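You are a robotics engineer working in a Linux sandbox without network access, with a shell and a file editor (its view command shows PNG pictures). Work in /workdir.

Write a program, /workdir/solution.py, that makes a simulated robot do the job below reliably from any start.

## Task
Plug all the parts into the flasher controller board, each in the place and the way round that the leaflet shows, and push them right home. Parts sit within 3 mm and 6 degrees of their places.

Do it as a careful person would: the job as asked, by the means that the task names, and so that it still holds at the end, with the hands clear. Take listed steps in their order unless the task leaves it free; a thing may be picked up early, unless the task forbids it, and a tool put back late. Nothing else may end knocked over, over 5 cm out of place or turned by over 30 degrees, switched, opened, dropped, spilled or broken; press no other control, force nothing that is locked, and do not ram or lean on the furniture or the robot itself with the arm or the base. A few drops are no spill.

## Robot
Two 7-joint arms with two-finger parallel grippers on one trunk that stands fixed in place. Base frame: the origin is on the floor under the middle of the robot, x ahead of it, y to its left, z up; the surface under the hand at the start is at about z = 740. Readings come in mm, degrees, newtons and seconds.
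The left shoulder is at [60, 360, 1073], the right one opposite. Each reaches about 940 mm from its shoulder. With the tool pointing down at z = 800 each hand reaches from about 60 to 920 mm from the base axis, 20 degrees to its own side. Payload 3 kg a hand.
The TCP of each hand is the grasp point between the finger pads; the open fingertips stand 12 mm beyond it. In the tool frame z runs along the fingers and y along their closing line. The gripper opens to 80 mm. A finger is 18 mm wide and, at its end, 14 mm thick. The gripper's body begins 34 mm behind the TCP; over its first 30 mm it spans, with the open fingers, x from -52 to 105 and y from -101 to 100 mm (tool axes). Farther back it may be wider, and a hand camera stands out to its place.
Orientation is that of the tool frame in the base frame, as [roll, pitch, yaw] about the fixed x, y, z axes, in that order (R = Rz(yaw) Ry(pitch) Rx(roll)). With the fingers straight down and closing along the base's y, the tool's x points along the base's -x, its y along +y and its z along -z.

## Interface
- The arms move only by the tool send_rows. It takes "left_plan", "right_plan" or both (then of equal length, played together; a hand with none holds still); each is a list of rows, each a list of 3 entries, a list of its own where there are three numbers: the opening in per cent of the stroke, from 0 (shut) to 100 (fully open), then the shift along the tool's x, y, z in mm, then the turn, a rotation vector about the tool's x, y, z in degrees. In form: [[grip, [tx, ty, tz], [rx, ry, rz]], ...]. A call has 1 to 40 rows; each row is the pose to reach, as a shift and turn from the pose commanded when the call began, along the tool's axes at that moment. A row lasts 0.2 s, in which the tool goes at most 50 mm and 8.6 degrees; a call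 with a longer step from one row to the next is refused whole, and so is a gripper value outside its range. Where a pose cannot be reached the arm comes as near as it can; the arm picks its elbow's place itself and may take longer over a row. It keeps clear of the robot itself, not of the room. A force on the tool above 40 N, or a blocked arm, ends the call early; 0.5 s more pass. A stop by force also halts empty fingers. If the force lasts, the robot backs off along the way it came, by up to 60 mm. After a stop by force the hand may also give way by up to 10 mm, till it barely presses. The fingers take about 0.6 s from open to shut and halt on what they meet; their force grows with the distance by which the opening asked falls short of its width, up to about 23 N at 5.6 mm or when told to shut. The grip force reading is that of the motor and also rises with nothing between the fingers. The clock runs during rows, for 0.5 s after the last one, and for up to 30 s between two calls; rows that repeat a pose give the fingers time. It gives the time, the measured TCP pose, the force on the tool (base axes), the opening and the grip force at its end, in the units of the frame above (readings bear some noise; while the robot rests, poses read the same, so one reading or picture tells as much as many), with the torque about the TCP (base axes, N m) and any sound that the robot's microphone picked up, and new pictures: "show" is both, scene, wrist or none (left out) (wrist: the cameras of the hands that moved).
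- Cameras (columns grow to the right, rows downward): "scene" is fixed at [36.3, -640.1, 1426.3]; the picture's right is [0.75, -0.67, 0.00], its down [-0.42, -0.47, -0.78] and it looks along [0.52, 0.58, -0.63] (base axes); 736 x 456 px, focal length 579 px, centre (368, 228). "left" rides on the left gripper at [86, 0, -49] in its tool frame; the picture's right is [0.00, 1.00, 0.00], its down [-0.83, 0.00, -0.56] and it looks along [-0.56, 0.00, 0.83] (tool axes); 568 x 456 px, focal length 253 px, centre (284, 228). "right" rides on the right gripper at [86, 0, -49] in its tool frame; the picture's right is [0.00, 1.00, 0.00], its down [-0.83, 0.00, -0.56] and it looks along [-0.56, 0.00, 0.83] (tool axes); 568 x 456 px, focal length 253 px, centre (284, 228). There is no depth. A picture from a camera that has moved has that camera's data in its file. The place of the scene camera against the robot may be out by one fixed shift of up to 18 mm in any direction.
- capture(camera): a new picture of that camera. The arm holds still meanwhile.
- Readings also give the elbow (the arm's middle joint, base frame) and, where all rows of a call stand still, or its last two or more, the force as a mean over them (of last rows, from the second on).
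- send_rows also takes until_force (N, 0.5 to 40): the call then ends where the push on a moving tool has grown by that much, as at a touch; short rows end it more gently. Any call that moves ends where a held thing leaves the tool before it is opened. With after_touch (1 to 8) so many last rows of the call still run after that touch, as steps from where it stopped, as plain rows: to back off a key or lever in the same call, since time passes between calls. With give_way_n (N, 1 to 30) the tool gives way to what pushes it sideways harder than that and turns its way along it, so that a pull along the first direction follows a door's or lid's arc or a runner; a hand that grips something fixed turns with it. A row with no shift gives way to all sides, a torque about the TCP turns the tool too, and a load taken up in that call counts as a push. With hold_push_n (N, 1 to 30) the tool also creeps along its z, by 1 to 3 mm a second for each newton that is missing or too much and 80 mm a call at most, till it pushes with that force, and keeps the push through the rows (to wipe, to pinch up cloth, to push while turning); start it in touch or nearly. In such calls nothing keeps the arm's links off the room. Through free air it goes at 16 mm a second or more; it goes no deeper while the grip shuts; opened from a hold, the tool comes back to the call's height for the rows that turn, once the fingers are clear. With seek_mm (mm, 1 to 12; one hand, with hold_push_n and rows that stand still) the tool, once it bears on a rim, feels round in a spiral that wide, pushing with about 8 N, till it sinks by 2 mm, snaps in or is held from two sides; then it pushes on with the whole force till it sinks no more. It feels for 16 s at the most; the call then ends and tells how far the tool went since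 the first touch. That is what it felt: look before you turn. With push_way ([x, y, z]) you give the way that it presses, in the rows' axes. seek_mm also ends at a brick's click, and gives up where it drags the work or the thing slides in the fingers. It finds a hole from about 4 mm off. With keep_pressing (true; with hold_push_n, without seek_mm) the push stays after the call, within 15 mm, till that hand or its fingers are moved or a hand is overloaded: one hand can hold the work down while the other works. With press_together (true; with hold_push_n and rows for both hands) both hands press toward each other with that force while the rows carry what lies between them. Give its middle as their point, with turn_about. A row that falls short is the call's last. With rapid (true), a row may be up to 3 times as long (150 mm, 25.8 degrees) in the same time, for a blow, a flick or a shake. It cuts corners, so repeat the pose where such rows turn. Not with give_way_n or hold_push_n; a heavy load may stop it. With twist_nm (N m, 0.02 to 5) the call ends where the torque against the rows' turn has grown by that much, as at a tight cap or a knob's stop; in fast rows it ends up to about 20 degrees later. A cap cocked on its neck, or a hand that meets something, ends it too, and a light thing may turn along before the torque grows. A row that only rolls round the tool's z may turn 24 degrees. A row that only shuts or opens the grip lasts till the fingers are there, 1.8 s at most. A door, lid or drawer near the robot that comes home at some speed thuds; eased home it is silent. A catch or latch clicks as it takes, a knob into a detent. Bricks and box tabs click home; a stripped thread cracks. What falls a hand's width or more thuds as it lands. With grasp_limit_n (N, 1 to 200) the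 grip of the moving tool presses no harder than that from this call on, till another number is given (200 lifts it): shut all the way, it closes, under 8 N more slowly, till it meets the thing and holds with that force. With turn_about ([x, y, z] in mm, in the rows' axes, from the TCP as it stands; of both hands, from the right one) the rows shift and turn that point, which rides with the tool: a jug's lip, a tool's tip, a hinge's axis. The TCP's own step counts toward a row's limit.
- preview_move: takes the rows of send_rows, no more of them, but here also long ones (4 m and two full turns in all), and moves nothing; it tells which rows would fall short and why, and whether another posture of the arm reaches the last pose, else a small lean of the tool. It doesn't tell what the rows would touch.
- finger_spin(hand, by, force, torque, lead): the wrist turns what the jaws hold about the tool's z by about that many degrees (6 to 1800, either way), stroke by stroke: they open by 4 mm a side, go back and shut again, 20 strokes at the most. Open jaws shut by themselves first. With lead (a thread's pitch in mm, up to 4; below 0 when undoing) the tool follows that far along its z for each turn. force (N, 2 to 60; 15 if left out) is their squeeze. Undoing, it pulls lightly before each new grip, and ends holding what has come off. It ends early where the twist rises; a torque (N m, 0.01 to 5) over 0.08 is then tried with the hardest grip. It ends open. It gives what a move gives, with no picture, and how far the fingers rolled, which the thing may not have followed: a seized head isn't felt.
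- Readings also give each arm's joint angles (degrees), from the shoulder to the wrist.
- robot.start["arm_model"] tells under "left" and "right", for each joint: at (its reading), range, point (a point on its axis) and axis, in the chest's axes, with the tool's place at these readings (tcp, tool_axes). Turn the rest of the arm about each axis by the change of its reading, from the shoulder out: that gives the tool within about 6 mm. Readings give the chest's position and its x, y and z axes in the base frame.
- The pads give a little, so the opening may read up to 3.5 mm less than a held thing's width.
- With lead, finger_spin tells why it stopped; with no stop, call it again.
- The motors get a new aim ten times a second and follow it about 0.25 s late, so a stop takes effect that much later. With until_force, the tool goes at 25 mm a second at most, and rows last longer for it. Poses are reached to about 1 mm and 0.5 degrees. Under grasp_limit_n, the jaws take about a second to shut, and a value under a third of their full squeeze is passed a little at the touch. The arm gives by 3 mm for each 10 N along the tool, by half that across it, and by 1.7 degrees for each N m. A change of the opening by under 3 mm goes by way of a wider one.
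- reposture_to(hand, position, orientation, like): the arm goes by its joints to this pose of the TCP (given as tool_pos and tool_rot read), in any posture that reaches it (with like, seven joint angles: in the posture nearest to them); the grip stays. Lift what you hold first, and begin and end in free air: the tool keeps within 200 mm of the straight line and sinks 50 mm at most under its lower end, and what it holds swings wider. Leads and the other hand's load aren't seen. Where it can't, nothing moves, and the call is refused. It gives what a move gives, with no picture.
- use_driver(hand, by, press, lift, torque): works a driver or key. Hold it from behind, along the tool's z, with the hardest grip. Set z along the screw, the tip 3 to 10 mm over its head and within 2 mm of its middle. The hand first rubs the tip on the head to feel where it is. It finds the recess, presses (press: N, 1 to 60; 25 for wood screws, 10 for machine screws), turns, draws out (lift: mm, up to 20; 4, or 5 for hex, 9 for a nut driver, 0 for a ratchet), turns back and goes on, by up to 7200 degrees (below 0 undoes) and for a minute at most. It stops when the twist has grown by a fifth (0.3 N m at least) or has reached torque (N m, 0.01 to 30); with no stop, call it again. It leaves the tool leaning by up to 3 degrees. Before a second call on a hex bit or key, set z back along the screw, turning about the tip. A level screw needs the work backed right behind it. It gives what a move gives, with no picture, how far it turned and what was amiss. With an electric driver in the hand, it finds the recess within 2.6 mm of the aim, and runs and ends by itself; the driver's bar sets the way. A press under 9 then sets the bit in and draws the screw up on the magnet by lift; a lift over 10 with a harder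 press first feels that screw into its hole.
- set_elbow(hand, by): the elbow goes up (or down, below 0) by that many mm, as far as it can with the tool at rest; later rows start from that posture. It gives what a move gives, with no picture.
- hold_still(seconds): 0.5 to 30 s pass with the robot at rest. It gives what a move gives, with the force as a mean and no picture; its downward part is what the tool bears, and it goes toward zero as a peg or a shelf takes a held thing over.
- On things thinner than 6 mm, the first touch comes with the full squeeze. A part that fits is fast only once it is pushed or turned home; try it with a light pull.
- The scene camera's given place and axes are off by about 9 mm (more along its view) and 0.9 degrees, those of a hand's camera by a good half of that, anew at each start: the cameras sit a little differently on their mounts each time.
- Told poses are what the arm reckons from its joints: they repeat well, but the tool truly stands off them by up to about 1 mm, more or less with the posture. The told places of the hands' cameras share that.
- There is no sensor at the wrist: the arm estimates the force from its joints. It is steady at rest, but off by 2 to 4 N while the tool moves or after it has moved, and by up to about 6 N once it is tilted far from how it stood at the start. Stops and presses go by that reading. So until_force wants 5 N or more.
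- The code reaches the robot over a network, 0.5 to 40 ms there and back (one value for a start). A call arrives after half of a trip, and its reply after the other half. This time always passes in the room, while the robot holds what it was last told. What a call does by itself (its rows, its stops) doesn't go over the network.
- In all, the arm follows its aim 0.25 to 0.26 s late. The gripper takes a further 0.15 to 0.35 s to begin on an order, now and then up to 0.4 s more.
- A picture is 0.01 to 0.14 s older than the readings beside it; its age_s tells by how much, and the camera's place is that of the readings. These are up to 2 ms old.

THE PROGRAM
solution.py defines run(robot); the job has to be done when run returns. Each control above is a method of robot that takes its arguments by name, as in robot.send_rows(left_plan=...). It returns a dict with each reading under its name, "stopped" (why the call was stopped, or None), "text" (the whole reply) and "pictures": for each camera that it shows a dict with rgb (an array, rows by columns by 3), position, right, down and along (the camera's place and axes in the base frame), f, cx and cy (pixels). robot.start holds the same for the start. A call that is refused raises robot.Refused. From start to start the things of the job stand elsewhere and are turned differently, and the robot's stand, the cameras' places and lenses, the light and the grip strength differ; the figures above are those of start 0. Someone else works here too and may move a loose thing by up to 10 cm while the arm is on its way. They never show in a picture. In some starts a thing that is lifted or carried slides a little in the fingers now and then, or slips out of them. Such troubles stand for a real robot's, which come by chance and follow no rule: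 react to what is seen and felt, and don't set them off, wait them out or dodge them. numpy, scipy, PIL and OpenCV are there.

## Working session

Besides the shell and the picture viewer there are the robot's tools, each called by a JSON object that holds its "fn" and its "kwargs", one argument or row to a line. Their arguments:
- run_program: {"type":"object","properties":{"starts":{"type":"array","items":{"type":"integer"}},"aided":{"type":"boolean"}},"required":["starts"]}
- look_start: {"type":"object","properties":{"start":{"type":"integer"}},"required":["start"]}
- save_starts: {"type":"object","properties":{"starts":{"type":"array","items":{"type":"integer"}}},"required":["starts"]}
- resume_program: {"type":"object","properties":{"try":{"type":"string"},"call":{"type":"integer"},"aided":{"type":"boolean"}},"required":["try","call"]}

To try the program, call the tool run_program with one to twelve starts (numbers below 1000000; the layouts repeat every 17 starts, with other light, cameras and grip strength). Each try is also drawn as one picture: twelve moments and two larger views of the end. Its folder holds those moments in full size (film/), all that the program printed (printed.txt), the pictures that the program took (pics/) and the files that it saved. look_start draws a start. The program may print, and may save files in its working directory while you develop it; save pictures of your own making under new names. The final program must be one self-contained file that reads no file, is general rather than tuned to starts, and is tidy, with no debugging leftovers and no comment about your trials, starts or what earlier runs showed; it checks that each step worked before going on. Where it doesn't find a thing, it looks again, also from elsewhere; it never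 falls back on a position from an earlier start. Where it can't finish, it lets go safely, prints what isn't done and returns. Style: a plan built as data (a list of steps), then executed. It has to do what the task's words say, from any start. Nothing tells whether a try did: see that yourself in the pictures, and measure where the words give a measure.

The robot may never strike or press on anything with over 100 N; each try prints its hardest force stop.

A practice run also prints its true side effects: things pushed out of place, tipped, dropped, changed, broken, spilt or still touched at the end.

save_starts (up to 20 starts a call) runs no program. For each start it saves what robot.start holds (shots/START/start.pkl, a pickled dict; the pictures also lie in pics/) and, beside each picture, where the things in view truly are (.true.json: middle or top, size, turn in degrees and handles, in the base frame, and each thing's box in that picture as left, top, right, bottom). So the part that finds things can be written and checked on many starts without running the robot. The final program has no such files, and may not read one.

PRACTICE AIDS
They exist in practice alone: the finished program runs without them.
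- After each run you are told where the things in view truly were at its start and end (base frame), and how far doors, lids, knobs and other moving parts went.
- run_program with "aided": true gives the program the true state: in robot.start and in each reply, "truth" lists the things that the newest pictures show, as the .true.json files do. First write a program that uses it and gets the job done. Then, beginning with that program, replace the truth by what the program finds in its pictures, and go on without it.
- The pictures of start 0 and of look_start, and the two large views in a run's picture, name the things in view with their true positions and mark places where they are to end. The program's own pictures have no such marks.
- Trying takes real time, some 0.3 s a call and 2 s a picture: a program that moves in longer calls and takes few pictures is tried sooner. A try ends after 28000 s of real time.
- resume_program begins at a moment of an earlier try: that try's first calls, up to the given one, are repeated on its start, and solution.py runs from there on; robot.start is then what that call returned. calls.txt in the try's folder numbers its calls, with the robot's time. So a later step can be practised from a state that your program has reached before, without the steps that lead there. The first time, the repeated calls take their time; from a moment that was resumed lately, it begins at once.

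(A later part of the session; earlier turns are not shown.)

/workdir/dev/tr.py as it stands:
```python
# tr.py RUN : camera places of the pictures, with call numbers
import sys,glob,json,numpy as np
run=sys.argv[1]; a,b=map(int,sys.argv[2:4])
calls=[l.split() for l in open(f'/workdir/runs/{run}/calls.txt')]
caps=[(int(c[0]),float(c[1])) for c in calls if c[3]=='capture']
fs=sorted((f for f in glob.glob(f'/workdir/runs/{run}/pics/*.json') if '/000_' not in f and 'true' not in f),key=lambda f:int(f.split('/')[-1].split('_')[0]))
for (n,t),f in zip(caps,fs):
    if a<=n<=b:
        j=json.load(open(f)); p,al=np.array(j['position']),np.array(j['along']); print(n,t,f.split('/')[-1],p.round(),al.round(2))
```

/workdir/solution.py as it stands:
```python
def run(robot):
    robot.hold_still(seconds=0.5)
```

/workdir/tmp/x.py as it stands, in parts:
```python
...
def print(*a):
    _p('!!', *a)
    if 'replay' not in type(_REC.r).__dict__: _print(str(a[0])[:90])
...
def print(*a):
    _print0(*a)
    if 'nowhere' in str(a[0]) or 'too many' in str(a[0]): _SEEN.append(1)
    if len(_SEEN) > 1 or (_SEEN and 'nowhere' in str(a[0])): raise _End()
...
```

{"fn": "resume_program", "kwargs": {
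  "try": "030_start5127",
  "call": 346
}}

```text
start 5127: the program ran to its end; ended at 673 s after 1 calls; force stops 0; side effects: none; picture: runs/032_start5127/film.png
truly, at the start (base frame, mm): relay middle [520.0, -60.0, 758.0], turned 178.0 degrees; red fuse middle [773.0, -131.0, 742.0], turned 87.0 degrees; green terminal plug middle [447.0, 43.0, 751.0], turned -136.0 degrees; relay middle [545.0, 258.0, 758.0], turned 21.0 degrees; yellow fuse middle [398.0, -292.0, 742.0], turned 13.0 degrees; green terminal plug middle [679.0, 116.0, 747.0], turned -33.0 degrees; relay middle [472.0, -18.0, 758.0], turned 171.0 degrees; blue fuse middle [526.0, 121.0, 742.0], turned -67.0 degrees; green terminal plug middle [597.0, -173.0, 751.0], turned -77.0 degrees; orange terminal plug middle [674.0, -287.0, 760.0], turned 83.0 degrees; timer card middle [716.0, -293.0, 769.0], turned -97.0 degrees; buzzer middle [440.0, -203.0, 752.0], turned 22.0 degrees; black knob middle [530.0, -182.0, 749.0], turned 12.0 degrees; parts holder middle [677.0, -265.0, 748.0], turned -97.0 degrees; parts holder middle [633.0, 182.0, 748.0], turned -90.0 degrees; yellow lead middle [573.0, -513.0, 742.0]
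truly, at the end (base frame, mm): relay middle [635.0, 60.0, 786.0], turned -90.0 degrees; red fuse middle [593.0, 60.0, 779.0], turned 90.0 degrees; green terminal plug middle [677.0, -24.0, 779.0], turned -90.0 degrees; relay middle [635.0, -24.0, 786.0], turned -90.0 degrees; green terminal plug middle [677.0, 60.0, 779.0], turned -90.0 degrees; relay middle [635.0, 18.0, 786.0], turned -90.0 degrees; blue fuse middle [593.0, -24.0, 780.0], turned -90.0 degrees; green terminal plug middle [677.0, 18.0, 779.0], turned -90.0 degrees; orange terminal plug middle [677.0, -118.0, 779.0], turned -90.0 degrees; timer card middle [635.0, -92.0, 789.0], turned -90.0 degrees; black knob middle [595.0, -122.0, 783.0], turned 14.0 degrees; blue plug middle [451.0, -634.0, 746.0], turned 97.0 degrees; blue lead middle [473.0, -512.0, 742.0]; blue plug middle [495.0, -634.0, 746.0], turned 100.0 degrees; yellow plug middle [551.0, -634.0, 746.0], turned 103.0 degrees; yellow lead middle [573.0, -513.0, 742.0]
```

```bash
cd /workdir; python3 dev/tr.py 030_start5125 225 329
```

```text
228 452.1 264_left.json [306. 144. 874.] [ 0.32 -0.03 -0.95]
234 460.0 271_left.json [306. 146. 876.] [ 0.31 -0.03 -0.95]
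239 469.7 276_right.json [374.  35. 806.] [-0.    0.9  -0.43]
246 483.3 284_right.json [485. 126. 936.] [ 0.41  0.   -0.91]
252 494.2 290_right.json [486. 126. 935.] [ 0.4  -0.   -0.92]
256 507.7 294_right.json [ 336. -160.  852.] [ 0.44  0.36 -0.82]
263 519.4 302_right.json [ 422. -243.  854.] [ 0.    0.55 -0.84]
269 527.8 308_right.json [ 423. -243.  855.] [-0.01  0.54 -0.84]
273 534.0 312_right.json [ 424. -178.  901.] [ 0.01 -0.19 -0.98]
280 548.9 320_right.json [387. 168. 819.] [ 0.97  0.   -0.23]
287 562.1 327_right.json [386. 169. 817.] [ 0.97 -0.   -0.23]
292 574.5 333_left.json [380. 183. 874.] [ 0.17  0.28 -0.94]
299 586.2 340_left.json [316. 286. 874.] [ 0.32  0.   -0.95]
305 594.7 346_left.json [316. 286. 875.] [ 0.32  0.   -0.95]
310 606.1 352_right.json [283. 287. 806.] [ 0.9  -0.   -0.44]
318 622.0 360_right.json [485. 211. 938.] [ 0.4  -0.   -0.92]
325 634.4 368_right.json [484. 210. 936.] [ 0.42  0.   -0.91]
```

{"fn": "resume_program", "kwargs": {
  "try": "030_start5125",
  "call": 252
}}

```text
start 5125: the program ran to its end; ended at 495 s after 1 calls; force stops 0; side effects: none; picture: runs/033_start5125/film.png
truly, at the start (base frame, mm): relay middle [650.0, 250.0, 758.0], turned 135.0 degrees; red fuse middle [420.0, 247.0, 742.0], turned -31.0 degrees; green terminal plug middle [332.0, 335.0, 751.0], turned -109.0 degrees; relay middle [529.0, 395.0, 758.0], turned -42.0 degrees; green terminal plug middle [534.0, 259.0, 751.0], turned 179.0 degrees; relay middle [368.0, 201.0, 758.0], turned 8.0 degrees; blue fuse middle [655.0, 192.0, 742.0], turned -154.0 degrees; green terminal plug middle [674.0, -61.0, 751.0], turned -101.0 degrees; orange terminal plug middle [571.0, -160.0, 760.0], turned 98.0 degrees; timer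 card middle [612.0, -154.0, 769.0], turned -82.0 degrees; buzzer middle [421.0, 165.0, 752.0], turned 118.0 degrees; black knob middle [337.0, -16.0, 749.0], turned 175.0 degrees; parts holder middle [533.0, 332.0, 748.0], turned -90.0 degrees; parts holder middle [568.0, -137.0, 748.0], turned -82.0 degrees; leaflet middle [795.0, 179.0, 873.0], turned -93.0 degrees
truly, at the end (base frame, mm): relay middle [535.0, 210.0, 786.0], turned -90.0 degrees; red fuse middle [420.0, 247.0, 742.0], turned -31.0 degrees; green terminal plug middle [577.0, 126.0, 779.0], turned -90.0 degrees; relay middle [535.0, 126.0, 786.0], turned -90.0 degrees; green terminal plug middle [577.0, 210.0, 779.0], turned -90.0 degrees; relay middle [535.0, 168.0, 786.0], turned -90.0 degrees; blue fuse middle [493.0, 126.0, 779.0], turned 90.0 degrees; green terminal plug middle [577.0, 168.0, 780.0], turned -90.0 degrees; orange terminal plug middle [577.0, 32.0, 779.0], turned -90.0 degrees; timer card middle [535.0, 58.0, 789.0], turned -90.0 degrees; buzzer middle [495.0, 80.0, 780.0], turned 92.0 degrees; black knob middle [495.0, 28.0, 783.0], turned 178.0 degrees; parts holder middle [533.0, 332.0, 748.0], turned -90.0 degrees; parts holder middle [568.0, -137.0, 748.0], turned -82.0 degrees; leaflet middle [795.0, 179.0, 873.0], turned -93.0 degrees
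```

```bash
cd /workdir; cp tmp/final_keep.py solution.py; cmp solution.py runs/030_start5135/solution.py && cmp solution.py runs/029_start5112/solution.py && cmp solution.py tmp/final_v11.py && echo "restored: identical to the tried file"; wc -l solution.py; mkdir -p tmp/iso && cp solution.py tmp/iso/ && cd tmp/iso && python3 -c "import solution; print(len(solution.PLAN), 'steps', callable(solution.run))"
```

```text
restored: identical to the tried file
2398 solution.py
13 steps True
```

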